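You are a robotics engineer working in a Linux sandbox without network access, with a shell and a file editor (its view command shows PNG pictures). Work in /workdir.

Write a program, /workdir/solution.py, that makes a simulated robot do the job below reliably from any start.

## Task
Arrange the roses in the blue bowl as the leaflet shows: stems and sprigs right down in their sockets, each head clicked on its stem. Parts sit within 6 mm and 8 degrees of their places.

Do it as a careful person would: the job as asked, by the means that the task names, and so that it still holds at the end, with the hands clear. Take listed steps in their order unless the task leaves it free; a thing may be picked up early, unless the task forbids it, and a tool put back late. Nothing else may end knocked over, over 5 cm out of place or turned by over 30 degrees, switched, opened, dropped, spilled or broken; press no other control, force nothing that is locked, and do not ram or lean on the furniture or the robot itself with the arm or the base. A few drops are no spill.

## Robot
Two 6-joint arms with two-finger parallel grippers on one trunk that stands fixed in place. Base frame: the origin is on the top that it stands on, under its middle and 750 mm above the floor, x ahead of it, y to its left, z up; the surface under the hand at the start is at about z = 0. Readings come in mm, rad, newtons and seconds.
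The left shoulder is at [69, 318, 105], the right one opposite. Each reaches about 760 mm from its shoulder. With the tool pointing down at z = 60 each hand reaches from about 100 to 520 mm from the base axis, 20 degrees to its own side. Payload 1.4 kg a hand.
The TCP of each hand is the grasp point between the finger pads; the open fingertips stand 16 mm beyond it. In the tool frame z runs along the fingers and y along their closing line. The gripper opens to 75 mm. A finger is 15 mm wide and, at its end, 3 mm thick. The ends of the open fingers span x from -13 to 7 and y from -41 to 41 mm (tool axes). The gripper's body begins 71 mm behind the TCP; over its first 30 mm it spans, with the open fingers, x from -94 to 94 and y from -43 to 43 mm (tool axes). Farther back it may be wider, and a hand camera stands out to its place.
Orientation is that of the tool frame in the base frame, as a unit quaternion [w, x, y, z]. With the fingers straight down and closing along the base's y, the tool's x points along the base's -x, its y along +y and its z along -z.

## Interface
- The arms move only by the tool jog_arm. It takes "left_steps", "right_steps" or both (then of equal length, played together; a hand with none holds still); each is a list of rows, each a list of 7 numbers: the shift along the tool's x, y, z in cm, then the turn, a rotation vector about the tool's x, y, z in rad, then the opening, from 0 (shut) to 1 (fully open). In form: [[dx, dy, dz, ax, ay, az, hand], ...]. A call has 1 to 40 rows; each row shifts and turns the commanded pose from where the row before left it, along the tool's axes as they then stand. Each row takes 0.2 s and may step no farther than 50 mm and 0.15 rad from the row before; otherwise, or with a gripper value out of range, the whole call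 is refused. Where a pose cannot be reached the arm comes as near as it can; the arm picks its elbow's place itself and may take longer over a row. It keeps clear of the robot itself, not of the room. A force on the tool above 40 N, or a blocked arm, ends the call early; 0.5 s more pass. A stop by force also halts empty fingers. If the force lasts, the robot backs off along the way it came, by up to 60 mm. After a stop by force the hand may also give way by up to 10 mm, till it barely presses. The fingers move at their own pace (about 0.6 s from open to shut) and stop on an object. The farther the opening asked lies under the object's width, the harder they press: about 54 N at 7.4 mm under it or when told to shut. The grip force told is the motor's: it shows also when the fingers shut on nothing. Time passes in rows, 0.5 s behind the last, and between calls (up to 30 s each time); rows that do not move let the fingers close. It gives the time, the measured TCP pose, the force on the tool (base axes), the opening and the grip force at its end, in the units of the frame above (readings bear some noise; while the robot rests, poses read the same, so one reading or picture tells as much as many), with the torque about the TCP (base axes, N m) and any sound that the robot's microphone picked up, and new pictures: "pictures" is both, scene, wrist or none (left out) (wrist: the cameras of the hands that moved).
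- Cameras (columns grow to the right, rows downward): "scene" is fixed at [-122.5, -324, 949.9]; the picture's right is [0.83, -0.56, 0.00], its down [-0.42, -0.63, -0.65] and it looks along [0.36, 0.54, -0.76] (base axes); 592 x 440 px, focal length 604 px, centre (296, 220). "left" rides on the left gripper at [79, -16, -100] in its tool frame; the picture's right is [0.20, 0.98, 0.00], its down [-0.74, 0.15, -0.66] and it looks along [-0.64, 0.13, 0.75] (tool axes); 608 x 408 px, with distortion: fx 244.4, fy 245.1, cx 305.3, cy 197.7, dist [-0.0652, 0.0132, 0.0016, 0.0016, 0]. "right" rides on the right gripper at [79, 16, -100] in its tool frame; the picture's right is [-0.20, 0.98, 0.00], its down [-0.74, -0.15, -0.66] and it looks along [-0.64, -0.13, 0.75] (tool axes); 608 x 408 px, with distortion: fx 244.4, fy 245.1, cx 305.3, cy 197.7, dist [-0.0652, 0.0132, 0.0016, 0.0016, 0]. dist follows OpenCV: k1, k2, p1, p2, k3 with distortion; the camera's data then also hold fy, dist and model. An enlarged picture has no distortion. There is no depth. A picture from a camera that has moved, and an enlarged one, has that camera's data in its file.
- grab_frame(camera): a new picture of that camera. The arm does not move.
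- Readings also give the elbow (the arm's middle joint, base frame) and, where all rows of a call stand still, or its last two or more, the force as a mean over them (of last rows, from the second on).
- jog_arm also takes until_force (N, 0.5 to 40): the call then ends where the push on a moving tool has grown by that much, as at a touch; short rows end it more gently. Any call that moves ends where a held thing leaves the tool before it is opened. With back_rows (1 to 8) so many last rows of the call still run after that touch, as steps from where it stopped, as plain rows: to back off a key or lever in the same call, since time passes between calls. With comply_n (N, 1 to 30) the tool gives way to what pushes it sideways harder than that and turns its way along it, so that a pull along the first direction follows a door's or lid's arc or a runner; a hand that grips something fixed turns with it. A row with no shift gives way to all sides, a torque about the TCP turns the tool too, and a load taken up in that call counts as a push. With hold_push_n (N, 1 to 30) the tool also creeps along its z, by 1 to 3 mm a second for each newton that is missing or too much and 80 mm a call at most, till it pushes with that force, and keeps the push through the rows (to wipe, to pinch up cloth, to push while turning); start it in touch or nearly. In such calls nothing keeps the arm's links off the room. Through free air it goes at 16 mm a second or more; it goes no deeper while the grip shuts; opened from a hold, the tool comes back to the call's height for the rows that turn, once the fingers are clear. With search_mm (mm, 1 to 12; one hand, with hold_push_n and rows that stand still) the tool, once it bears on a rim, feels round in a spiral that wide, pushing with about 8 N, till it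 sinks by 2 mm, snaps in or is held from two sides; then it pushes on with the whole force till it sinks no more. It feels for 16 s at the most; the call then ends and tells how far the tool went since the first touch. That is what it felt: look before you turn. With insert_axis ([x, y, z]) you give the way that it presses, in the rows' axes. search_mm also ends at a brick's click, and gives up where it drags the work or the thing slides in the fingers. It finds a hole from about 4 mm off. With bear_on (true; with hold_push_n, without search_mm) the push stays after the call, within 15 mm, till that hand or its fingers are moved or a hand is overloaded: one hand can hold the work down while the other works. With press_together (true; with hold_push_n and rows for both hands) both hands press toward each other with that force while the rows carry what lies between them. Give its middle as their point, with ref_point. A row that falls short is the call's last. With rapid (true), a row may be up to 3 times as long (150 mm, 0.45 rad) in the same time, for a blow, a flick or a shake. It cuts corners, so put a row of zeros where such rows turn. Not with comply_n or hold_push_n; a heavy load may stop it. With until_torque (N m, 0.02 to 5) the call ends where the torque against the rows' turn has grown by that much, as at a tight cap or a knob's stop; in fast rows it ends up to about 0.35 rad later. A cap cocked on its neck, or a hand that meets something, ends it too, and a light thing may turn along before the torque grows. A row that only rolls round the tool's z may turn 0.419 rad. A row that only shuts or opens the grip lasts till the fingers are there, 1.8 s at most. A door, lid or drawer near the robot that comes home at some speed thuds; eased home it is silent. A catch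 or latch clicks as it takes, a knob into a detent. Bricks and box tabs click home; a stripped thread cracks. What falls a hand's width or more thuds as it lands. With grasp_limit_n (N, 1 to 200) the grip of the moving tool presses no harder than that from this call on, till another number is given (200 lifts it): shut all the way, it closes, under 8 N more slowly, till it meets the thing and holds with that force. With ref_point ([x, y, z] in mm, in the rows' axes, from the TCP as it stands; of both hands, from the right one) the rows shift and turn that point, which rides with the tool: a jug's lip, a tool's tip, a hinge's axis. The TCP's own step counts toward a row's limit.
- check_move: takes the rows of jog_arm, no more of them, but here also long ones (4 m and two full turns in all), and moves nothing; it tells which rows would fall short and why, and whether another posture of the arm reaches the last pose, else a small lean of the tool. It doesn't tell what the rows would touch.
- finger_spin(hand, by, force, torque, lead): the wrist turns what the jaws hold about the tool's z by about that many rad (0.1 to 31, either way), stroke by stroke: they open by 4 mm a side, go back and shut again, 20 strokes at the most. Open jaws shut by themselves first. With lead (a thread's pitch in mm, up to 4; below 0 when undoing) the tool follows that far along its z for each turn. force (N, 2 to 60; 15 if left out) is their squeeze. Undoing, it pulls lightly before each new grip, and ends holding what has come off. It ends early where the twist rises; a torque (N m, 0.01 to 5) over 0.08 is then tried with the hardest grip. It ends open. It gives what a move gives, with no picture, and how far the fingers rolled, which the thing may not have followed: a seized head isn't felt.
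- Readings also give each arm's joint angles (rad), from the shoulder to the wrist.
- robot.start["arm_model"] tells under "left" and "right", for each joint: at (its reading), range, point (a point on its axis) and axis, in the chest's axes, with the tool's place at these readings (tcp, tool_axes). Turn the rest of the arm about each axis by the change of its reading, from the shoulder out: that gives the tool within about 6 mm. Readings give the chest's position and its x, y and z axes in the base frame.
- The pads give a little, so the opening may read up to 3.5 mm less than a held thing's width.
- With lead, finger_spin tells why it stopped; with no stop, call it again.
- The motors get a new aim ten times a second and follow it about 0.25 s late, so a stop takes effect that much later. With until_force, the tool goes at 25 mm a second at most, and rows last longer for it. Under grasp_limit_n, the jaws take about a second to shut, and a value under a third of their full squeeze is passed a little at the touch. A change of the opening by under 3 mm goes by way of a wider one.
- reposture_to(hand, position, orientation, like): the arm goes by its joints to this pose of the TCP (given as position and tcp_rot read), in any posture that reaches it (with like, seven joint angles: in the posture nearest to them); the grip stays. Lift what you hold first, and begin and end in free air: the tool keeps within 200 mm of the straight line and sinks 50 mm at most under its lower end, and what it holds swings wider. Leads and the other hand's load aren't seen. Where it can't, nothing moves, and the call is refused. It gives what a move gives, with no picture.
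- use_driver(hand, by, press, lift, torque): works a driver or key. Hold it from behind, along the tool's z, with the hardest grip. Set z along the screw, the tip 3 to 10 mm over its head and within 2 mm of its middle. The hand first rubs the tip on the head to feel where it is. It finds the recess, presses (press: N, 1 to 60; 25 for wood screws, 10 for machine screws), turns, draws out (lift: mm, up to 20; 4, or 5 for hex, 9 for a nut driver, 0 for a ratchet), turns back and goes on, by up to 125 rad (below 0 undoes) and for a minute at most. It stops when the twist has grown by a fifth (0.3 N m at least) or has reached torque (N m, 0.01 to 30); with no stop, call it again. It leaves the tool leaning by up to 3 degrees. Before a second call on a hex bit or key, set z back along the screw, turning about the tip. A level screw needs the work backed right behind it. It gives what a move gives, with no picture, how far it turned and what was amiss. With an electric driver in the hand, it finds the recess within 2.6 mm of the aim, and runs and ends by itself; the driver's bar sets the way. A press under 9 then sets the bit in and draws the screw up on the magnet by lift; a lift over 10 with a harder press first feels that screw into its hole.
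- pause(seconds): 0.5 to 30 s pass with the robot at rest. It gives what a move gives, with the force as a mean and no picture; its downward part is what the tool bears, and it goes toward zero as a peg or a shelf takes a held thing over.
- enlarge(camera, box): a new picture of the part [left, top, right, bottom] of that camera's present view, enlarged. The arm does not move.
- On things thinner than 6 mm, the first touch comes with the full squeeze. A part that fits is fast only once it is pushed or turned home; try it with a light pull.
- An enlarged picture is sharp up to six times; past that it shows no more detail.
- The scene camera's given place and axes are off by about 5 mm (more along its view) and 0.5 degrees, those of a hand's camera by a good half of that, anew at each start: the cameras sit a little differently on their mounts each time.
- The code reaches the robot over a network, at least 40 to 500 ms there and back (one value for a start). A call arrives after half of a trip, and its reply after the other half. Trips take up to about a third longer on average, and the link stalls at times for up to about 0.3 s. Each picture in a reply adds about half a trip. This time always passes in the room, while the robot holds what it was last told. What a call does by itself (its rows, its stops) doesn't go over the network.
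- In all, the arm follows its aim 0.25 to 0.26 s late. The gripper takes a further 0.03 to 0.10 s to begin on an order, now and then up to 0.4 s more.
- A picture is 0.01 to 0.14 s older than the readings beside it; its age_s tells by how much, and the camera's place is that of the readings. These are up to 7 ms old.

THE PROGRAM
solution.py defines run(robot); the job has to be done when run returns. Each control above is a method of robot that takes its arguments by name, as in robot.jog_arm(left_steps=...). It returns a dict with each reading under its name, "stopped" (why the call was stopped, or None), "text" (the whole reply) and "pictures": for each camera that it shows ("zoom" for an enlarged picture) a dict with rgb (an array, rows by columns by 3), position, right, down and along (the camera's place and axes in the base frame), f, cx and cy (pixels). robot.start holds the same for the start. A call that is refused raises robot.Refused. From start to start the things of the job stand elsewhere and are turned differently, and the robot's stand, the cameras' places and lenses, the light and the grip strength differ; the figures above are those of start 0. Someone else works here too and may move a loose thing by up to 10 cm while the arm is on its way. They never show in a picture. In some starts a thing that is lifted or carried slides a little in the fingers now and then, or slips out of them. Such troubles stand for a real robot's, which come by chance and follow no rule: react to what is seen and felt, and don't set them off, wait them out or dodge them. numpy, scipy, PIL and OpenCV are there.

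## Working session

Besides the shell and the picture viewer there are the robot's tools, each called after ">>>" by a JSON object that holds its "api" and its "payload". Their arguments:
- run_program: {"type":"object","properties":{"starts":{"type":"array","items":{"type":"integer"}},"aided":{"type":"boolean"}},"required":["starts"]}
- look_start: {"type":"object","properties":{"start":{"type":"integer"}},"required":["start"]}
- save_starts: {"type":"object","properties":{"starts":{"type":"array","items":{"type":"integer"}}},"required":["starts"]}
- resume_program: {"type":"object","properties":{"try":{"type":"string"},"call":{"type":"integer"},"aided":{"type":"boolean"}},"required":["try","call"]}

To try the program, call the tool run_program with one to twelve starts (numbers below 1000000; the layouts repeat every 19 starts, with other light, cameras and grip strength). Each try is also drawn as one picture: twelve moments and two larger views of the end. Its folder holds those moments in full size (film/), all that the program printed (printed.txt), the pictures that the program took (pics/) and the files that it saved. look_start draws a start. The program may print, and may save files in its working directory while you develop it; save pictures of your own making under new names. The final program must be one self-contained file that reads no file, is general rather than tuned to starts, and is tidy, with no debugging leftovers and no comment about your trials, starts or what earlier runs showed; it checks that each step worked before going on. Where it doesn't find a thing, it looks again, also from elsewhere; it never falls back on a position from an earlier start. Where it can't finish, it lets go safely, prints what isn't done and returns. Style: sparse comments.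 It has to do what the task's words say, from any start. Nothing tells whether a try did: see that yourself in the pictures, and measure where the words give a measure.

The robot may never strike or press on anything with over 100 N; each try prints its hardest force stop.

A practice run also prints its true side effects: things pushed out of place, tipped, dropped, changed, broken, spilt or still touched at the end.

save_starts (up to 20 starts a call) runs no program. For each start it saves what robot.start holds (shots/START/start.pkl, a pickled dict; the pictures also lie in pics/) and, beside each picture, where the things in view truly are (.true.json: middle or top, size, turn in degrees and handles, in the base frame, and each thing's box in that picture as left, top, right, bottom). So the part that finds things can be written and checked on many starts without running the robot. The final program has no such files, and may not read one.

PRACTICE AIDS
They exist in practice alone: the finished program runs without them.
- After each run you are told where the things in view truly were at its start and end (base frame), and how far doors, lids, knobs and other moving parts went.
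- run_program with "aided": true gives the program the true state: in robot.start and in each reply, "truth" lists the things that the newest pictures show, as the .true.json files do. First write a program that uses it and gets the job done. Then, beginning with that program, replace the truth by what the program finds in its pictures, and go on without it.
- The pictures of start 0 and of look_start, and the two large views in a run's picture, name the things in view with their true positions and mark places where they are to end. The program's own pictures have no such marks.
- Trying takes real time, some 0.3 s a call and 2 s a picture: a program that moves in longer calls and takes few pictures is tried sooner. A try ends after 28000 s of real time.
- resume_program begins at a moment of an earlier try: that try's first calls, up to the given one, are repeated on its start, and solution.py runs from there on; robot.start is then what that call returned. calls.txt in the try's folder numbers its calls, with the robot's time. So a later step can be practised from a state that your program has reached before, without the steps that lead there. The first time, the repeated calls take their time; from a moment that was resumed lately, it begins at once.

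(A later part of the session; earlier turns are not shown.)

```bash
cd /workdir; grep -n "seated white" runs/026_start310/out.txt; grep -vE "stands|head white|head red|  sight|option|bowl \[|fix|push" runs/026_start310/out.txt | sed 's/; whi.*//' | awk -F'[][ ]' '$2>=440' | cut -c1-330 | head -44
```

```text
246:[428 769s cpu62] seated white head 5
261:[455 823s cpu65] seated white head 3
[443 805s cpu64] align [ 3.3  -3.84  0.98] slant 4.2 height 21.2 [-1.83 -1.55  3.74] [-0.67  0.07 -0.74] 0.24
[447 811s cpu64] align [-0.2   1.03 -0.49] slant 0.5 height 7.1 [-2.16 -1.46  3.76] [-0.68  0.08 -0.73] 0.23
[455 823s cpu65] seated white head 3
[455 823s cpu65] plan white head [291.4  106.84   9.67] 0.02 right 52.00 4
[458 830s cpu65] sight 0.54 [ 0.95 -0.9   0.  ]
[462 839s cpu65] grip 46.40
[463 841s cpu66] stage 4 right 7.06 3.36
[469 858s cpu67] align [ 1.91 -4.7   1.2 ] slant 0.3 height 25.0 [-1.11 -0.81 -0.34] [-0.79 -0.01 -0.61] 0.38
[472 862s cpu67] align [ 0.67 -0.71  0.43] slant 0.7 height 5.7 [-0.23 -0.7  -0.99] [-0.8  -0.   -0.61] 0.38
[477 875s cpu67] settle right 1 [ 0.24 -0.48  6.21]
[486 896s cpu67] settle right 1 [ 0.77 -0.37 -2.3 ]
[489 902s cpu67] settle right 1 [-0.3  -0.95  3.42]
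[496 914s cpu67] align [-1.08 -1.07 -0.68] slant 0.5 height 6.5 [-0.2  -0.62 -1.24] [-0.8  -0.01 -0.61] 0.41
[503 925s cpu69] align [1.2  0.7  0.75] slant 0.8 height 8.6 [-0.02 -0.42 -1.54] [-0.8  -0.01 -0.6 ] 0.22
[504 927s cpu69]   reply None ['right hand out of reach, approached as far as the arm can: row 1 (row 1: the arm would meet the other arm; short by 5.0 mm and 0.017 rad)']
[504 927s cpu69] TROUBLE the right arm was stopped: out of reach
[508 933s cpu69]   reply None ['right hand out of reach, approached as far as the arm can: row 1 (row 1: the arm would meet the other arm; short by 5.0 mm and 0.0 rad)']
[508 933s cpu69] TROUBLE the right arm was stopped: out of reach
[512 938s cpu69]   reply None ['right hand out of reach, approached as far as the arm can: row 1 (row 1: the arm would meet the other arm; short by 5.0 mm and 0.017 rad)']
[512 938s cpu69] TROUBLE the right arm was stopped: out of reach
[516 944s cpu69]   reply None ['right hand out of reach, approached as far as the arm can: row 1 (row 1: the arm would meet the other arm; short by 5.0 mm and 0.017 rad)', 'the right forearm leant on something, up to 4 N']
[516 944s cpu69] TROUBLE the right arm was stopped: out of reach
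[517 945s cpu69]   reply None ['the right forearm leant on something, up to 5 N']
[518 947s cpu69]   reply None ['the left forearm leant on something, up to 17 N']
[519 948s cpu69]   reply None ['the left forearm leant on something, up to 9 N']
[520 949s cpu69]   reply None ['right hand out of reach, approached as far as the arm can: row 1 (row 1: the arm would meet the other arm; short by 5.0 mm and 0.017 rad)', 'the left forearm leant on something, up to 9 N']
[520 949s cpu69] TROUBLE the right arm was stopped: out of reach
[521 950s cpu69]   reply None ['the right forearm leant on something, up to 8 N']
[522 953s cpu69]   reply None ['the left forearm leant on something, up to 20 N']
[523 954s cpu69]   reply None ['the left forearm leant on something, up to 14 N']
[524 955s cpu69]   reply None ['right hand out of reach, approached as far as the arm can: row 1 (row 1: the arm would meet the other arm; short by 5.0 mm and 0.017 rad)', 'the left forearm leant on something, up to 11 N']
[524 955s cpu69] TROUBLE the right arm was stopped: out of reach
[525 956s cpu69]   reply None ['the right forearm leant on something, up to 10 N']
[526 958s cpu69]   reply None ['the left forearm leant on something, up to 22 N']
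[527 959s cpu69]   reply None ['the left forearm leant on something, up to 15 N']
[528 960s cpu69]   reply None ['right hand out of reach, approached as far as the arm can: row 1 (row 1: the arm would meet the other arm; short by 4.0 mm and 0.017 rad)', 'the left forearm leant on something, up to 14 N']
[528 960s cpu69] TROUBLE the right arm was stopped: out of reach
[529 962s cpu69]   reply None ['the right forearm leant on something, up to 12 N']
[530 964s cpu69]   reply None ['the left forearm leant on something, up to 27 N']
[531 965s cpu69]   reply None ['the left forearm leant on something, up to 19 N']
[532 966s cpu69]   reply None ['right hand out of reach, approached as far as the arm can: row 1 (row 1: the arm would meet the other arm; short by 4.0 mm and 0.0 rad)', 'the left forearm leant on something, up to 17 N']
[532 966s cpu69] TROUBLE the right arm was stopped: out of reach
[533 967s cpu69]   reply None ['the right forearm leant on something, up to 15 N']
[534 970s cpu69]   reply None ['the left forearm leant on something, up to 28 N']
```

```bash
cd /workdir && awk -F'[][ ]' '$2>=463 && $2<=505' runs/026_start310/out.txt | cut -c1-190; ls runs/026_start310/job* | tail -22 | xargs -n1 basename | tr '\n' ' '; ls runs/026_start310/v | tail -22 | tr '\n' ' '
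```

```text
[463 841s cpu66] stage 4 right 7.06 3.36
[468 858s cpu67]   sight 0 [(1, 1.29), (7, 1.36), (0, -1.17)] [(78, 1.75), (111, 1.84), (122, -0.47)] chi 0 0.15
[469 858s cpu67]   sight 1 [(1, -0.61), (7, -0.81), (0, 1.8)] [(78, 1.93), (111, 2.2), (122, 0.74)] chi 25 0.15
[469 858s cpu67] align [ 1.91 -4.7   1.2 ] slant 0.3 height 25.0 [-1.11 -0.81 -0.34] [-0.79 -0.01 -0.61] 0.38
[471 862s cpu67]   sight 0 [(1, 0.16), (7, 0.15), (0, -1.62)] [(78, -0.61), (111, -0.62), (122, -0.73)] chi 0 0.15
[472 862s cpu67]   sight 1 [(1, -0.85), (7, -0.77), (0, 0.85)] [(78, -0.04), (111, 0.25), (122, 1.49)] chi 13 0.15
[472 862s cpu67] align [ 0.67 -0.71  0.43] slant 0.7 height 5.7 [-0.23 -0.7  -0.99] [-0.8  -0.   -0.61] 0.38
[475 870s cpu67] push 8 0.00 0.00 reached 1.3 [-0.31  3.81 -0.19] [-0.3  2.5  2.1] 46.40    
[477 875s cpu67] settle right 1 [ 0.24 -0.48  6.21]
[478 877s cpu67] push 8 0.00 0.00 reached 1.3 [-0.31  3.21 -0.19] [-0.5  1.4  2.3] 46.40       
[481 884s cpu67] push 8 0.00 0.00 reached 2.1 [0.42 3.07 0.27] [-0.8  2.8  3.6] 46.40          
[484 891s cpu67] push 8 0.00 0.00 reached 1.3 [-0.82  3.28 -0.52] [-1.5  3.5  2.7] 46.40             
[486 896s cpu67] settle right 1 [ 0.77 -0.37 -2.3 ]
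[487 898s cpu67] push 8 0.00 0.00 reached 1.5 [1.25 3.29 0.8 ] [-0.7 10.8  6. ] 46.40                
[489 902s cpu67] settle right 1 [-0.3  -0.95  3.42]
[490 905s cpu67] push 8 0.00 0.00 reached 1.3 [0.74 4.97 0.48] [-0.3  3.9  3.2] 46.40                   
[492 909s cpu67] push 8 0.00 0.00 reached 1.4 [-0.74  2.79 -0.47] [-0.4 -1.3  0.4] 46.40                     
[493 912s cpu67] push 8 0.00 0.70 reached 1.3 [0.6  2.27 0.39] [-1.  -0.2 -0.1] 46.40                      
[495 914s cpu67]   sight 0 [(1, 0.02), (7, 0.07), (0, -1.13)] [(78, 0.56), (111, 0.89), (122, -0.73)] chi 0 0.15
[496 914s cpu67]   sight 1 [(1, 0.05), (7, -0.08), (0, 1.34)] [(78, -0.35), (111, -0.23), (122, 1.24)] chi 16 0.15
[496 914s cpu67] align [-1.08 -1.07 -0.68] slant 0.5 height 6.5 [-0.2  -0.62 -1.24] [-0.8  -0.01 -0.61] 0.41
[498 918s cpu68]   sight 0 [(1, 0.11), (7, 0.18), (0, -1.13)] [(78, -0.23), (111, -0.09), (122, -1.21)] chi 0 0.15
[499 918s cpu68]   sight 1 [(1, 0.23), (7, 0.21), (0, 0.85)] [(78, -0.04), (111, 0.27), (122, 0.74)] chi 12 0.15
[500 918s cpu68]   sight 2 [] [] chi 0 0
[503 925s cpu69]   sight 3 [(1, -0.54), (7, -0.67), (0, 0.35)] [(78, -1.97), (111, -1.42), (122, -0.25)] chi 4 0.15
[503 925s cpu69] align [1.2  0.7  0.75] slant 0.8 height 8.6 [-0.02 -0.42 -1.54] [-0.8  -0.01 -0.6 ] 0.22
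[504 927s cpu69]   reply None ['right hand out of reach, approached as far as the arm can: row 1 (row 1: the arm would meet the other arm; short by 5.0 mm and 0.017 rad)']
[504 927s cpu69] TROUBLE the right arm was stopped: out of reach
job066.pkl job094.pkl job120.pkl job146.pkl job177.pkl job207.pkl job235.pkl job264.pkl job292.pkl job318.pkl job345.pkl job373.pkl job402.pkl job428.pkl job455.pkl 120_done_l.png 121_done_r.png 122_pre_l.png 123_aim_l.png 124_aim_r.png 125_aim_l.png 126_aim_r.png 127_done_l.png 128_done_r.png 129_pre_r.png 130_aim_r.png 131_aim_l.png 132_aim_r.png 133_aim_l.png 134_aim_r.png 135_aim_l.png 136_aim_r.png 137_aim_l.png 138_aim_s.png 139_aim_l.png 140__s.png 141_bowl_s.png 
```

View /workdir/runs/026_start310/film.png

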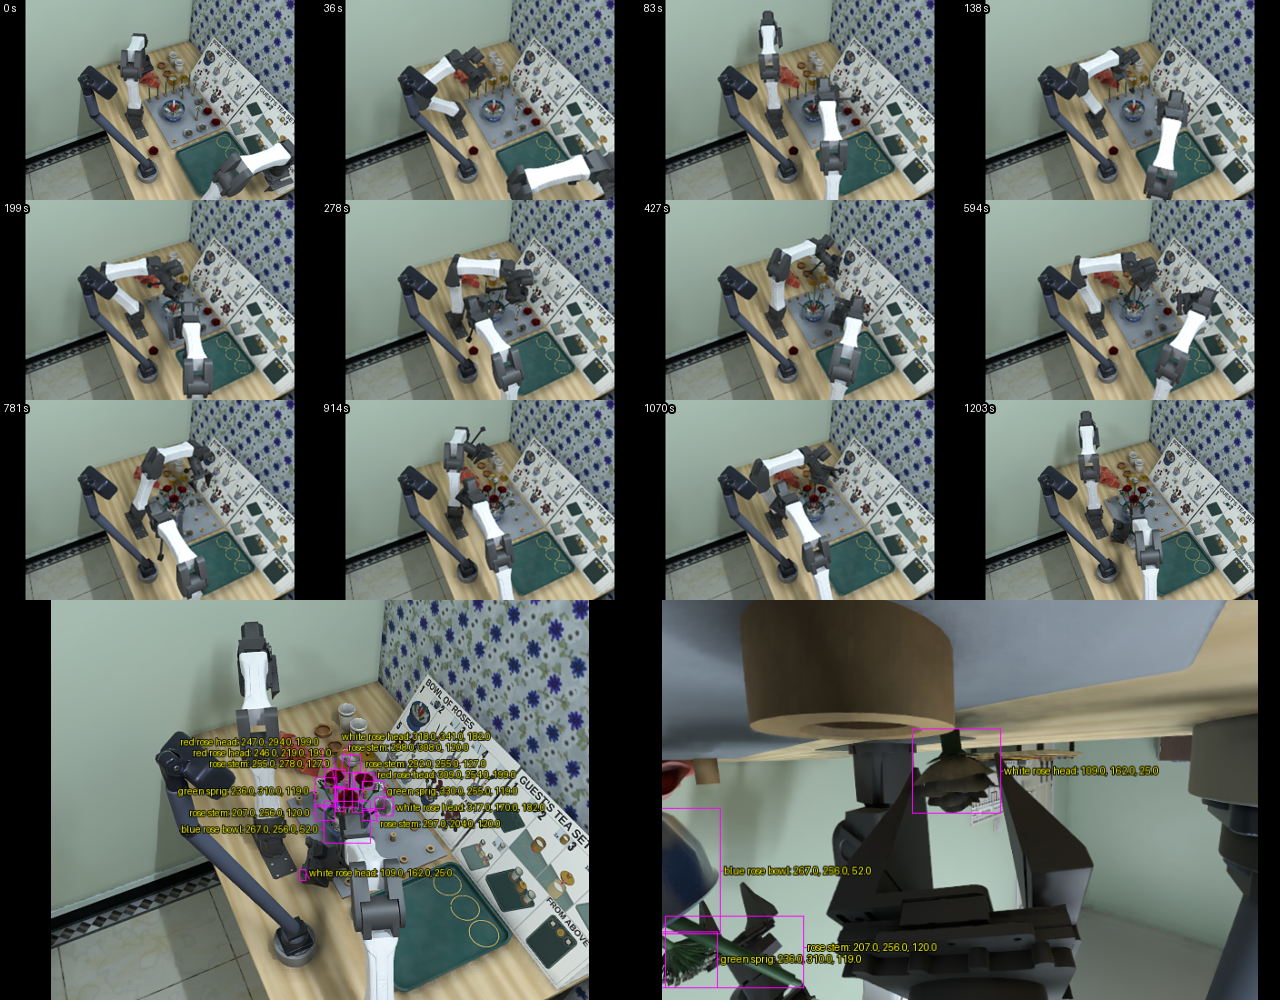

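```bash
cd /workdir; wc -l src/*.py; cat src/a_base.py src/b_arm.py
```

```text
   152 src/a_base.py
   269 src/b_arm.py
   384 src/c_view.py
   220 src/d_plan.py
   238 src/e_find.py
   757 src/f_job.py
  2020 total
"""Arranges the roses in the blue bowl. One hand sets each part while the other hand's camera watches from the side.

Lengths are in mm. A part is a line: its foot and the unit axis from its foot to its top.
"""
from collections import Counter, namedtuple
from functools import cached_property
from itertools import permutations, product

import cv2
import numpy as np
from scipy.ndimage import gaussian_filter1d, map_coordinates, maximum_filter
from scipy.optimize import least_squares
from scipy.spatial.transform import Rotation

cv2.setNumThreads(1)
norm = np.linalg.norm
DEG = np.pi / 180
EX, EY, UP = np.eye(3)


class Trouble(Exception):
    pass


# ---------------------------------------------------------------- geometry

def vec(*x):
    return np.array(x, float)


def unit(v):
    return v / (norm(v, axis=-1, keepdims=True) + 1e-12)


def dot(a, b):
    return np.sum(a * b, axis=-1)


def across(v, axis):
    return v - dot(v, axis)[..., None] * axis


def angle(a, b):
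    return np.arccos(np.clip(dot(unit(a), unit(b)), -1, 1))


def normals(axis):
    u = unit(np.cross(axis, UP if abs(axis[2]) < .9 else EX))
    return u, np.cross(axis, u)


def rot(w):
    w = np.asarray(w, float)
    return Rotation.from_rotvec(w.reshape(-1, 3)).as_matrix().reshape(w.shape + (3,))


def rotvec(R):
    return Rotation.from_matrix(R.reshape(-1, 3, 3)).as_rotvec().reshape(R.shape[:-1])


def turn_onto(a, b):
    return unit(np.cross(a, b)) * angle(a, b)


def frame(R=np.eye(3), p=np.zeros(3)):
    T = np.zeros(np.broadcast_shapes(np.shape(R)[:-2], np.shape(p)[:-1]) + (4, 4))
    T[..., :3, :3], T[..., :3, 3], T[..., 3, 3] = R, p, 1
    return T


def inverse(T):
    R = np.swapaxes(T[..., :3, :3], -1, -2)
    return frame(R, -(R @ T[..., :3, 3:])[..., 0])


def apply(T, p):
    return p @ np.swapaxes(T[..., :3, :3], -1, -2) + (T[:3, 3] if T.ndim == 2 else T[:, None, :3, 3])


def screw(shift, turn=np.zeros(3), pivot=np.zeros(3)):
    R = rot(turn)
    return frame(R, pivot - R @ pivot + shift)


def heading(a):
    return np.stack([np.cos(a), np.sin(a), 0 * a], -1)


class Line(namedtuple('Line', 'foot axis')):
    def at(self, s):
        return self.foot + np.multiply.outer(s, self.axis)

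    def moved(self, T):
        return Line(apply(T, self.foot), T[:3, :3] @ self.axis)

    def slid(self, s):
        return Line(self.at(s), self.axis)

    def gap(self, p):
        return norm(across(p - self.foot, self.axis), axis=-1)


def capsule(a, b, radius):
    return np.r_[a, b, radius]


def moved_capsules(T, capsules):
    return np.c_[apply(T, capsules[:, :3]), apply(T, capsules[:, 3:6]), capsules[:, 6]]


def beads(capsules):
    """Spheres that fill the capsules: centres and radii."""
    rows = np.concatenate([np.linspace(np.r_[c[:3], c[6]], c[3:], int(np.ceil(norm(c[3:6] - c[:3]) / (5 + c[6]))) + 1) for c in capsules])
    return rows[:, :3], rows[:, 3]


def capsule_gaps(points, capsules):
    """Distances from points (..., 3) to the skins of capsules (n, 7), as (..., n)."""
    points, capsules = np.float32(points), np.float32(capsules)
    a, u = capsules[:, :3], capsules[:, 3:6] - capsules[:, :3]
    uu = dot(u, u) + 1e-6
    along = points @ u.T - dot(a, u)
    t = np.clip(along / uu, 0, 1)
    square = dot(points, points)[..., None] - 2 * points @ a.T + dot(a, a) - 2 * t * along + t * t * uu
    return np.sqrt(np.maximum(square, 0)) - capsules[:, 6]


def hits(starts, sights, capsules):
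    """How far along each line of sight each capsule is met, as (lines, capsules); inf where it is missed."""
    length = norm(capsules[:, 3:6] - capsules[:, :3], axis=1)
    u = unit(capsules[:, 3:6] - capsules[:, :3])
    w, sight = starts[..., None, :] - capsules[:, :3], sights[:, None]
    k = dot(sight, u)
    t = np.clip((dot(w, u) - k * dot(w, sight)) / np.maximum(1 - k * k, 1e-6), 0, length)
    near = t[..., None] * u - w
    s = dot(near, sight)
    return np.where((norm(near - s[..., None] * sight, axis=2) < capsules[:, 6]) & (s > 0), s, np.inf)


def screened(points, eye, capsules):
    """Which of the capsules stand between the eye and each point, as (points, capsules)."""
    return hits(points, unit(eye - points), capsules) < norm(eye - points, axis=1)[:, None]


def widened(capsules, by):
    return capsules + np.r_[np.zeros(6), by]


def sphere(count):
    """Directions spread evenly, from straight up to straight down."""
    z = np.linspace(1, -1, count)
    return heading(np.arange(count) * 2.39996) * np.sqrt(1 - z * z)[:, None] + np.outer(z, UP)


# ---------------------------------------------------------------- arms

class Arm:
    """One arm. Joint angles count from the square posture; 'true' poses come from a calibration by its camera."""

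    JOINTS = [0, 1, 3, 4, 5, 6]
    SQUARE = vec(0, 0, 90, 0, 90, 0) * DEG
    AXES = np.array([UP, EY, EY, EY, -UP, EX])
    # joint zeros, sag of the three pitch joints, shift and turn of the base, shift and turn of the camera
    SPREAD = np.r_[vec(1, 1.2, 1.5, 3, 2.5, 3.5, .6, .6, .3) * DEG, 8, 8, 4, vec(.4, .4, .8) * DEG, 2, 2, 2, [.35 * DEG] * 3]
    STIFFNESS = vec(80, 80, 80, 10, 10, 10) * 1e3  # N mm / rad
    WIGGLE = .012 * vec(1, 1, -1, 1, 1, 1)
    # a finger in slices, in the tool frame: z, least x, greatest x, half its thickness
    FINGER = ((13, -10, 4, 3), (7, -14, 3, 4), (-1, -21, 2, 5), (-11, -29, 1, 6.5), (-23, -38, -2, 9), (-38, -52, -5, 12), (-57, -85, -7, 14))

    def __init__(self, robot, name):
        self.robot, self.name = robot, name
        model = robot.start['arm_model'][name]
        at, limits, points, axes = (np.array(model[k], float)[self.JOINTS] for k in ('at', 'range', 'point', 'axis'))
        chest = np.array(robot.start['chest position'])
        T, self.pivots, self.sign = np.eye(4), np.zeros((6, 3)), np.ones(6)
        for i in range(6):
            self.pivots[i] = apply(T, points[i] + chest)
            self.sign[i] = np.sign(T[:3, :3] @ axes[i] @ self.AXES[i])
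            T = T @ screw(0, unit(axes[i]) * (self.SQUARE[i] - at[i]), points[i] + chest)
        self.tool = frame(np.array([-UP, EY, EX]).T, apply(T, model['tcp'] + chest))
        self.pivots[:, 1] = self.tool[1, 3] = self.pivots[0, 1]
        self.pivots[4:, 2] = self.pivots[3, 2]
        self.limits = np.sort((limits - self.SQUARE[:, None]) * self.sign[:, None], axis=1)
        self.limits[2, 0], self.limits[4] = -1.05, (-1.48, 1.48)  # short of a straight elbow and a locked wrist
        self.params, self.fixes = np.zeros(len(self.SPREAD)), []
        self.read(robot.start)
        self.mount = inverse(self.fk(self.q)) @ picture_pose(robot.start['pictures'][name])
        self.aim, self.opening, self.heard = self.q, 75., ''
        self.held = self.taken = self.mate = self.way_out = None

    def read(self, reply):
        q = (np.array(reply[self.name + '_joint angles'])[self.JOINTS] - self.SQUARE) * self.sign
        spots = self.fk(q + np.r_[np.zeros((1, 6)), 1e-5 * np.eye(6)])[:, :3, 3]
        self.q = q + np.linalg.pinv((spots[1:] - spots[0]).T / 1e-5) @ (reply[self.name + '_position'] - spots[0])
        self.width = reply[self.name + '_gripper_width']
        self.force = np.array(reply[self.name + '_wrist_force'])

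    def links(self, q):
        T, out = np.eye(4), []
        for i, (axis, pivot) in enumerate(zip(self.AXES, self.pivots)):
            K = np.cross(np.eye(3), axis)
            a = q[..., i, None, None]
            R = np.eye(3) + np.sin(a) * K + (1 - np.cos(a)) * (K @ K)
            T = T @ frame(R, pivot - R @ pivot)
            out.append(T)
        return out

    def fk(self, q):
        return self.links(q)[-1] @ self.tool

    def ik(self, T):
        """Joint angles for tool poses; NaN where the arm is too short."""
        base, shoulder, elbow, wrist, cross = self.pivots[:5]
        D = T @ inverse(self.tool)
        w = D[..., :3, :3] @ cross + D[..., :3, 3] - base
        yaw = np.arctan2(w[..., 1], w[..., 0])
        R = rot(-np.multiply.outer(yaw, UP)) @ D[..., :3, :3]
        pitch = np.arctan2(-R[..., 2, 0], R[..., 0, 0])
        pitch = np.where(pitch < -2, pitch + 2 * np.pi, pitch)
        x = np.hypot(w[..., 0], w[..., 1]) + base[0] - shoulder[0] - (cross - wrist)[0] * np.cos(pitch)
        z = w[..., 2] + base[2] - shoulder[2] + (cross - wrist)[0] * np.sin(pitch)
        upper, fore = norm(elbow - shoulder), norm(wrist - elbow)
        with np.errstate(invalid='ignore'):
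            bend = np.arccos((x * x + z * z - upper ** 2 - fore ** 2) / (2 * upper * fore))
        lift = np.arctan2(x, z) - np.arctan2(fore * np.sin(bend), upper + fore * np.cos(bend))
        bend = bend - np.arctan2((wrist - elbow)[0], (wrist - elbow)[2])
        side = -np.arcsin(np.clip(R[..., 1, 0], -1, 1))
        return np.stack([yaw, lift, bend, pitch - lift - bend, side, np.arctan2(-R[..., 1, 2], R[..., 1, 1])], -1)

    def margin(self, q):
        """How far the joints are from their limits and the wrist from the base's axis, in rad."""
        room = np.minimum(q - self.limits[:, 0], self.limits[:, 1] - q).min(-1)
        slant, spans = np.cumsum(q[..., 1:4], -1), np.diff(self.pivots[1:5], axis=0)
        ahead = np.cos(slant) @ spans[:, 0] + np.sin(slant) @ spans[:, 2]
        return np.nan_to_num(np.minimum(room, (ahead + 5) / 250), nan=-1)

    def bent(self, q, p):
        slant = np.cumsum(q[..., 1:4], -1)
        lever = np.stack([np.sin(slant[..., 0]), np.cos(slant[..., 1] - .24), np.cos(slant[..., 2])], -1)
        extra = np.zeros(np.broadcast_shapes(q.shape, p[..., :6].shape))
        extra[..., 1:4] = p[..., 6:9] * lever
        return q + p[..., :6] + extra

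    def stand(self, p):
        R = rot(p[..., 12:15])
        return frame(R, self.pivots[0] - R @ self.pivots[0] + p[..., 9:12])

    def true_pose(self, q, p=None):
        p = self.params if p is None else p
        return self.stand(p) @ self.fk(self.bent(q, p))

    def true_mount(self, p=None):
        p = self.params if p is None else p
        return self.mount @ frame(rot(p[..., 18:21]), p[..., 15:18])

    def joints_for(self, T):
        goal = self.ik(inverse(self.stand(self.params)) @ T)
        q = goal - self.params[:6]
        for _ in range(2):
            q = q + goal - self.bent(q, self.params)
        return q

    @property
    def pose(self):
        return self.true_pose(self.q)

    @property
    def camera(self):
        return self.pose @ self.true_mount()

    @property
    def carried(self):
        return self.held.moved(self.pose)

    def shows(self, poses, point):
        """Whether a point lies well inside the camera's picture at these tool poses."""
        c = (inverse(poses @ self.true_mount()) @ np.r_[point, 1])[..., :3]
        return (abs(c[..., 0]) < c[..., 2]) & (abs(c[..., 1]) < .73 * c[..., 2])

    def learn(self, camera, pivot, covariance):
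        """Adds a measured camera pose (covariance of shift and turn about pivot) and fits the calibration anew."""
        self.fixes.append((self.q, camera, pivot, covariance + np.diag(vec(*[.35] * 3, *[.12 * DEG] * 3) ** 2)))
        del self.fixes[10:-30]
        self.calibrate()

    def calibrate(self):
        q, cameras, pivots, covariances = (np.array(x) for x in zip(*self.fixes))
        weights = np.linalg.inv(np.linalg.cholesky(covariances))
        n = len(self.SPREAD)
        for _ in range(3):
            p = self.params + np.r_[np.zeros((1, n)), 1e-3 * np.diag(self.SPREAD)]
            E = self.true_pose(q, p[:, None]) @ self.true_mount(p[:, None]) @ inverse(cameras)
            shift = (E[..., :3, :3] @ pivots[..., None])[..., 0] + E[..., :3, 3] - pivots
            r = (weights @ np.concatenate([shift, rotvec(E[..., :3, :3])], -1)[..., None])[..., 0]
            r = r / np.sqrt(1 + dot(r[0], r[0]) / 40)[:, None] ** (len(q) > 3)
            r = np.c_[r.reshape(n + 1, -1), p / self.SPREAD]
            self.params = self.params - np.linalg.lstsq((r[1:] - r[0]).T / 1e-3, r[0], rcond=None)[0] * self.SPREAD

    def shape(self, opening):
        """Capsules round the links in the square posture: [(link, capsules)], the fingers first."""
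        base, shoulder, elbow, wrist = self.pivots[:4]
        lens = self.mount[:3, 3] + vec(3, 0, -10)
        fingers = [capsule(vec(a, y, z), vec(b, y, z), r) for z, a, b, r in self.FINGER for y in vec(1, -1) * (opening / 2 + r)]
        hand = [capsule(vec(-80, y, -78), vec(-14, y, -78), 20) for y in (-22, 22)]
        hand += [capsule(vec(-44, 0, -105), vec(-44, 0, -170), 31), capsule(vec(-10, 0, -122), lens, 8), capsule(lens, lens, 19)]
        joint = [capsule(vec(-85, 0, -166), vec(-112, 0, -166), 35), capsule(vec(-44, 0, -205), vec(-44, 0, -240), 37)]
        stand = [capsule(base + vec(x, -85, -22), base + vec(x, 85, -22), 25) for x in (-18, 18)] + [capsule(base, base + 44 * UP, 58)]
        fingers, hand, joint = (moved_capsules(self.tool, np.array(c)) for c in (fingers, hand, joint))
        return [(5, fingers), (5, hand), (3, joint), (2, capsule(elbow + 30 * UP, wrist, 40)[None]),
                (1, capsule(shoulder, elbow, 42)[None]), (6, np.array(stand))]

    def frames(self, q, true=True):
        p = self.params * true
        stand = self.stand(p)
        return [stand @ T for T in self.links(self.bent(q, p))] + [stand]

    def body(self, q=None, opening=None, true=True):
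        frames = self.frames(self.q if q is None else q, true)
        return np.concatenate([moved_capsules(frames[i], c) for i, c in self.shape(self.width if opening is None else opening)])

    def rows(self, path):
        T = self.fk(np.array([self.aim, *path]))
        D = inverse(T[:-1]) @ T[1:]
        return {self.name + '_steps': np.c_[D[:, :3, 3] / 10, rotvec(D[:, :3, :3]), np.full(len(D), self.opening / 75)].tolist()}

    def play(self, path, **options):
        """Commands joint angles, one set a row."""
        for k in range(0, len(path), 40):
            chunk = path[k:k + 40]
            reply = self.robot.jog_arm(**self.rows(chunk), **options)
            self.read(reply)
            self.mate.read(reply)
            self.heard += ' ' + str(reply.get('heard', ''))
            self.aim = chunk[-1]
            if reply['stopped'] or 'out of reach' in reply['text']:
                self.aim = self.q
                raise Trouble('the %s arm was stopped: %s' % (self.name, reply['stopped'] or 'out of reach'))

    def can_play(self, path):
        text = self.robot.check_move(**self.rows(path[:40]))['text']
        LOG('check', self.name, text[:300], self.aim, path[-1]) if 'every row is in reach' not in text else 0  #dev
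        return 'fall short' not in text

    def between(self, a, b, pace=1.):
        T = self.fk(a + np.linspace(0, 1, 9)[:, None] * (b - a))
        D = inverse(T[:-1]) @ T[1:]
        size = max(norm(D[:, :3, 3], axis=1).max() / 45, norm(rotvec(D[:, :3, :3]), axis=1).max() / .135)
        n = int(8 * size / pace) + 1
        return list(a + np.arange(1, n + 1)[:, None] / n * (b - a))

    def straight(self, T, step):
        """Joint angles along a straight line from the commanded pose to T."""
        start = self.true_pose(self.aim)
        shift, turn = T[:3, 3] - start[:3, 3], rotvec(T[:3, :3] @ start[:3, :3].T)
        n = int(max(norm(shift) / step, norm(turn) / .08)) + 1
        u = np.arange(1, n + 1)[:, None] / n
        path = self.joints_for(frame(rot(turn * u) @ start[:3, :3], start[:3, 3] + shift * u))
        if self.margin(path).min() < 0:
            raise Trouble('the %s arm cannot reach along the way' % self.name)
        return list(path)

    def bearing(self, q, point, force):
        """The command under which the soft arm, held up at q, presses with this force at this point."""
        T = self.true_pose(q + np.r_[np.zeros((1, 6)), 1e-5 * np.eye(6)])
        spots = apply(T @ inverse(T[0]), point[None])[:, 0]
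        return q + (spots[1:] - spots[0]) / 1e-5 @ force / self.STIFFNESS

    def wiggle(self, q, size=1., rows=6):
        """Rows that shake the joints out of their friction, so that they come to rest on q."""
        return [q + size * self.WIGGLE * (-1) ** k * (1 - k / rows) for k in range(rows)] + [q]

    def follow(self, way):
        """Goes through way points in joint angles, as far as the robot finds them in reach."""
        path = [q for a, b in zip([self.aim] + way, way) for q in self.between(a, b, .6 if self.held else .8) + [b]]
        for k in range(0, len(path), 40):
            if not self.can_play(path[k:]):
                return False
            self.play(path[k:k + 40])
        return True

    def back_out(self):
        """Leaves a tight place by the straight way that it came."""
        goal, self.way_out = self.way_out, None
        if goal is not None:
            self.play(self.straight(self.true_pose(goal), 10))

    def shift(self, by, step=10):
        self.play(self.straight(screw(by) @ self.true_pose(self.aim), step))

    def rest(self):
        """In free air, takes the place where the arm comes to rest as the one that was commanded."""
        self.play(self.wiggle(self.aim))
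        LOG('rest', self.name, self.pose[:3, 3] - self.true_pose(self.aim)[:3, 3]) if norm(self.pose[:3, 3] - self.true_pose(self.aim)[:3, 3]) > 5 else 0  #dev
        self.aim = self.q

    def settle(self, T, tolerance=.9):
        """Goes straight to a pose and comes to rest on it."""
        goal, lag = self.joints_for(T), 0
        for _ in range(2):
            self.play(self.straight(T, 12)[:-1] + self.wiggle(goal))
            self.aim, lag, miss = self.q, lag + goal - self.q, norm(self.pose[:3, 3] - T[:3, 3])
            LOG('settle', self.name, _, self.pose[:3, 3] - T[:3, 3]) if miss > (6, 1.5)[_] else 0  #dev
            if not tolerance < miss < 16:
                break
        if miss > 7:
            self.aim = self.q + lag
            raise Trouble('something is in the way of the %s hand' % self.name)

    def approach(self, T, touch):
        """Goes straight to a pose in a tight place; with touch, down till the fingertips or the load bear lightly."""
        if not self.can_play(self.straight(T, 12)):
            raise Trouble('the %s arm cannot get there' % self.name)
        self.way_out = self.aim
        self.settle(screw(12 * touch * UP) @ T, 1.5)
        if touch:
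            self.shift(-20 * UP, 4)
            self.play(self.straight(screw(-2 * UP) @ self.pose, 10))

    def grip(self, opening, **options):
        self.opening = float(np.clip(opening, 0, 75))
        self.play([self.aim], **options)
```

```bash
cd /workdir; cat src/d_plan.py
```

```text
# ---------------------------------------------------------------- parts and room to move

class Kind(namedtuple('Kind', 'name length radius grip width depth retreat shape')):
    """radius: of its green shaft; grip: where along it the fingers like to hold it, and its width there; depth: how far
    it slides onto its seat; retreat: how far the hand then draws back; shape: capsules (from, to, radius)."""

    def girth(self, s):
        return self.width if s > self.grip - 18 else 2 * self.radius


STEM = Kind('stem', 122, 3, 95, 6, 28.6, 52, ((3, 119, 3),))
SPRIG = Kind('sprig', 120, 2.25, 106, 32, 28.6, 52, ((2, 95, 2.5), (104, 104, 16)))
RED = Kind('red head', 44, 5.5, 28, 49, 9, 38, ((5, 12, 6), (27, 27, 24)))
WHITE = RED._replace(name='white head')
HEADS = (RED, WHITE)
FOLDED, PARKED = vec(-.45, .25, 1.2, 0, 0), vec(0, -.15, 1.1, 0, 0)
LEVERS = vec(450, 450, 350, 240, 170, 110)
# spots in a hand camera's picture that its fingers leave free
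AHEAD = [(-.25, -.35), (0, -.35), (.25, -.35)]
INNER = AHEAD + [(-.6, -.4), (.6, -.4), (0, -.13), (0, -.04), (0, .07)]
OUTER = list(product((-.93, .93), (-.5, -.15, .2, .55)))
BOARD = np.array([[-110, -190], [207, 175]])  # its corners, from the bowl's middle
MAST = np.array([capsule(vec(0, 0, 10), vec(0, 0, 60), 52), capsule(vec(0, 0, 90), vec(-190, 0, 630), 38)])


class Part:
    def __init__(self, kind, line, doubt=.06):
        self.kind, self.line, self.doubt = kind, line, doubt  # doubt: of its axis, in rad

    @property
    def upright(self):
        return self.line.axis[2] > .75

    @property
    def spot(self):
        return self.line.at(self.kind.grip)

    @property
    def bottom(self):
        return min(self.line.at(s)[2] - r for a, b, r in self.kind.shape for s in (a, b))

    def capsules(self):
        return np.array([capsule(self.line.at(a), self.line.at(b), r) for a, b, r in self.kind.shape])

    def moved(self, T):
        return Part(self.kind, self.line.moved(T), self.doubt)

    def raised(self, s, height):
        """Its line when it is lifted at s; a rod stays down at its other end."""
        if self.kind in HEADS:
            return self.line.moved(screw(height / 2 * UP))
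        end = self.line.at(self.kind.length * (s < self.kind.length / 2))
        return self.line.moved(screw(0, turn_onto(self.line.at(s) - end, self.line.at(s) + height * UP - end), end))


class Table(namedtuple('Table', 'centre box ceiling')):
    """centre: where the bowl stood at first; box: the surveyed part; ceiling: the height that unseen things may reach."""

    def on_board(self, points, margin=0):
        at = (points - self.centre)[..., :2]
        return np.all((at > BOARD[0] + margin) & (at < BOARD[1] - margin), axis=-1)

    def floor(self, points, margin=0):
        return BOARD_Z * self.on_board(points, margin)

    def gaps(self, points, sink=0):
        """Outside the box there may be low things, and the leaflet stands behind it."""
        x, y, z = np.moveaxis(points, -1, 0)
        (_, right), (far, left) = self.box
        above = z + sink - np.maximum(self.ceiling, self.floor(points, -10))
        beside = np.maximum(np.minimum(y - right, left - y), z - 110)
        return np.minimum.reduce([above, beside, far + .42 * z - x])


class Room:
    """What an arm must keep clear of. With touch, its fingertips and its load may reach that far into the table."""

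    def __init__(self, capsules, table, touch=0):
        self.capsules, self.guard, self.table, self.touch = np.concatenate([MAST, *capsules]), MAST, table, touch

    def add_arm(self, arm, q=None, opening=None):
        """The robot guards itself by the poses that it reads, so these count as well as the true ones."""
        self.capsules = np.r_[self.capsules, widened(arm.body(q, opening), 8)]
        self.guard = np.r_[self.guard, widened(arm.body(q, opening, False), 5)]

    def gaps(self, points, sink=0):
        return np.minimum(capsule_gaps(points, self.capsules).min(-1), self.table.gaps(points, sink))

    def clearance(self, arm, q, opening, held=None):
        """The least gap for each set of joint angles; all but the fingers and the held part need 6 mm more."""
        frames, read, shape = arm.frames(q), arm.links(q), arm.shape(opening)
        groups = [(i, c, 6 * (k > 0), 5) for k, (i, c) in enumerate(shape[:4])]
        if held:
            groups.append((5, moved_capsules(arm.tool, held.capsules()), 0, np.inf))
        elbow = shape[4][1][:, 3:6]
        gaps = [capsule_gaps(apply(read[1], elbow)[:, 0], self.guard).min(-1) - 48]
        for link, capsules, spare, slim in groups:
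            centres, radii = beads(capsules)
            guard = np.r_[self.guard, widened(shape[5][1], 6)]
            gap = self.gaps(apply(frames[link], centres), self.touch * (radii < slim))
            gap = np.minimum(gap, capsule_gaps(apply(read[link], centres), guard).min(-1))
            if link == 5:
                gap = np.minimum(gap, capsule_gaps(apply(inverse(read[1]) @ read[5], centres), shape[4][1])[..., 0])
            gaps.append((gap - radii - spare).min(1))
        return np.min(gaps, axis=0)

    def rate(self, arm, poses, shifts, opening, held=None):
        """How good each tool pose is, together with its shifted copies: above 0 is feasible."""
        q = np.array([arm.joints_for(frame(p=shift) @ poses) for shift in shifts])
        score = np.minimum(arm.margin(q).min(0) * 100 - 4, 20)
        for joints in q:
            alive = score > 0
            if alive.any():
                score[alive] = np.minimum(score[alive], self.clearance(arm, joints[alive], opening, held))
        return score

    def route(self, arm, goal, random, slack=0):
        """Way points in joint angles from the arm's place to the goal, or None. Two trees grow toward each other."""
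        opening, ends = max(arm.width, arm.opening), np.array([arm.q, goal])
        gaps, margin = self.clearance(arm, ends, opening, arm.held), min(arm.margin(ends).min() - .01, .1)
        if not gaps[1] > -slack:
            LOG('route ends', arm.name, gaps, goal)  #dev
            return None

        def advance(a, b, spare):
            n = int(norm((b - a) * LEVERS) / 14) + 1
            path = a + np.arange(1, n + 1)[:, None] / n * (b - a)
            wanted = np.minimum(spare, (gaps - 2.5 + norm((path[:, None] - ends) * LEVERS, axis=2) * spare / 250).min(1))
            for k in range(0, n, 12):
                free = (self.clearance(arm, path[k:k + 12], opening, arm.held) >= wanted[k:k + 12]) & (arm.margin(path[k:k + 12]) > margin)
                if not free.all():
                    return (path[k + free.argmin() - 2] if k + free.argmin() > 1 else None), False
            return b, True

        def grow(tree, target, spare):
            way = min(tree, key=lambda w: norm((w[-1] - target) * LEVERS))
            q, arrived = advance(way[-1], target, spare)
            if q is not None:
                tree.append(way + [q])
            return q, arrived

        trees, lift = ([[ends[0]]], [[ends[1]]]), vec(0, -1, 0, 0, 0, 0)
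        for k in range(600):
            spare, side = (18 if k < 300 else 8), k % 2
            target = ends[side] + lift * .12 * (k // 2)
            if k > 9:
                near = trees[side][random.integers(len(trees[side]))][-1]
                target = near + (random.normal(0, 1, 6) + lift * .7) * random.uniform(20, 130) / LEVERS
            target = np.clip(target, arm.limits[:, 0] + margin + .01, arm.limits[:, 1] - margin - .01)
            q, _ = grow(trees[side], target, spare)
            if q is not None and grow(trees[1 - side], q, spare)[1]:
                way, short = trees[0][-1] + trees[1][-1][-2::-1], []
                while len(way) > 1:
                    way = way[next((i for i in range(len(way) - 1, 1, -1) if advance(way[0], way[i], spare)[1]), 1):]
                    short.append(way[0])
                LOG('route', arm.name, gaps, k, len(short)) if k > 9 else 0  #dev
                return short
        LOG('no route', arm.name, gaps, ends)  #dev
        return None


def hand_poses(line, s, tilt, count=24):
    """Tool poses all round a part, with the TCP at s and the fingers tilted from the way to its foot."""
    e = heading(np.arange(count) * 2 * np.pi / count)[:, :2] @ normals(line.axis)
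    x = e * np.cos(tilt) - line.axis * np.sin(tilt)
    z = -e * np.sin(tilt) - line.axis * np.cos(tilt)
    return frame(np.stack([x, np.cross(z, x), z], -1), line.at(s))


def holding(held, line):
    """Tool poses all round a line that lay the held line on it."""
    turns = rot(np.outer(np.arange(36) * 10 * DEG, line.axis)) @ np.c_[(*normals(line.axis), line.axis)]
    return frame(turns, line.foot) @ inverse(frame(np.c_[(*normals(held.axis), held.axis)], held.foot))


def aimed_poses(arm, eyes, target, spots):
    """Tool poses, many for each place of the camera, that show the target at one of these spots of the picture."""
    sight, lens = unit(target - eyes), inverse(arm.true_mount())
    down = unit(across(UP, sight))
    turns = np.array([rot(UP * roll) @ rot(turn_onto(vec(*spot, 1), UP)) for roll in (-1.5, -1, -.6, -.2, .2, .6, 1, 1.5) for spot in spots])
    R = np.stack([np.cross(down, sight), down, sight], -1)
    return frame(R[:, None] @ turns, eyes[:, None]) @ lens


def viewpoint(arm, target, room, quality, spots):
    """The joint angles from which the arm's camera has the best view of the target, and how good that is."""
    a, e, d = (g.ravel() for g in np.meshgrid(np.arange(0, 360, 10) * DEG, vec(-12, -3, 6, 15, 25, 37, 50, 62, 75) * DEG, [170, 230, 290, 350, 410]))
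    eyes = target + (heading(a) * np.cos(e)[:, None] + np.outer(np.sin(e), UP)) * d[:, None]
    eyes = eyes[(room.gaps(eyes) > 35) & (norm(eyes - arm.pivots[1], axis=1) < 580)]
    worth = quality(eyes)
    order = np.argsort(-worth)
    best = (-np.inf, None)
    for k in range(0, len(order), 24):
        batch = order[k:k + 24]
        if worth[batch[0]] <= best[0] + .1:
            break
        q = arm.joints_for(aimed_poses(arm, eyes[batch], target, spots))
        score = worth[batch, None] + np.minimum(arm.margin(q) - .25, 0) - .04 * abs(q - arm.q).sum(-1)
        score = np.where(arm.margin(q) > .06, score, -np.inf)
        rows, columns = np.indices(score.shape)[0, :, :6].ravel(), np.argsort(-score, axis=1)[:, :6].ravel()
        alive = score[rows, columns] > best[0]
        q, score = q[rows, columns][alive], score[rows, columns][alive]
        if len(q):
            folded = np.c_[q[:, :1], np.tile(FOLDED, (len(q), 1))]
            gap = np.min([room.clearance(arm, q + u * (folded - q), 75) + 80 * u for u in (0, .12, .3, .6)], axis=0)
            score = np.where(gap > 14, score + np.minimum(gap - 35, 0) / 40, -np.inf)
            if score.max() > best[0]:
                best = score.max(), q[score.argmax()]
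    return best


def openness(eyes, points, blockers, greens):
    """For each eye, the share of the points that it sees, less a part for those with something green behind them."""
    count = len(eyes)
    eyes, points = (x.reshape(-1, 3) for x in np.broadcast_arrays(eyes[:, None], points))
    seen = ~screened(points, eyes, blockers).any(1)
    muddled = screened(points, 2 * points - eyes, greens).any(1)
    return (seen * (1 - .5 * muddled)).reshape(count, -1).mean(1)
```

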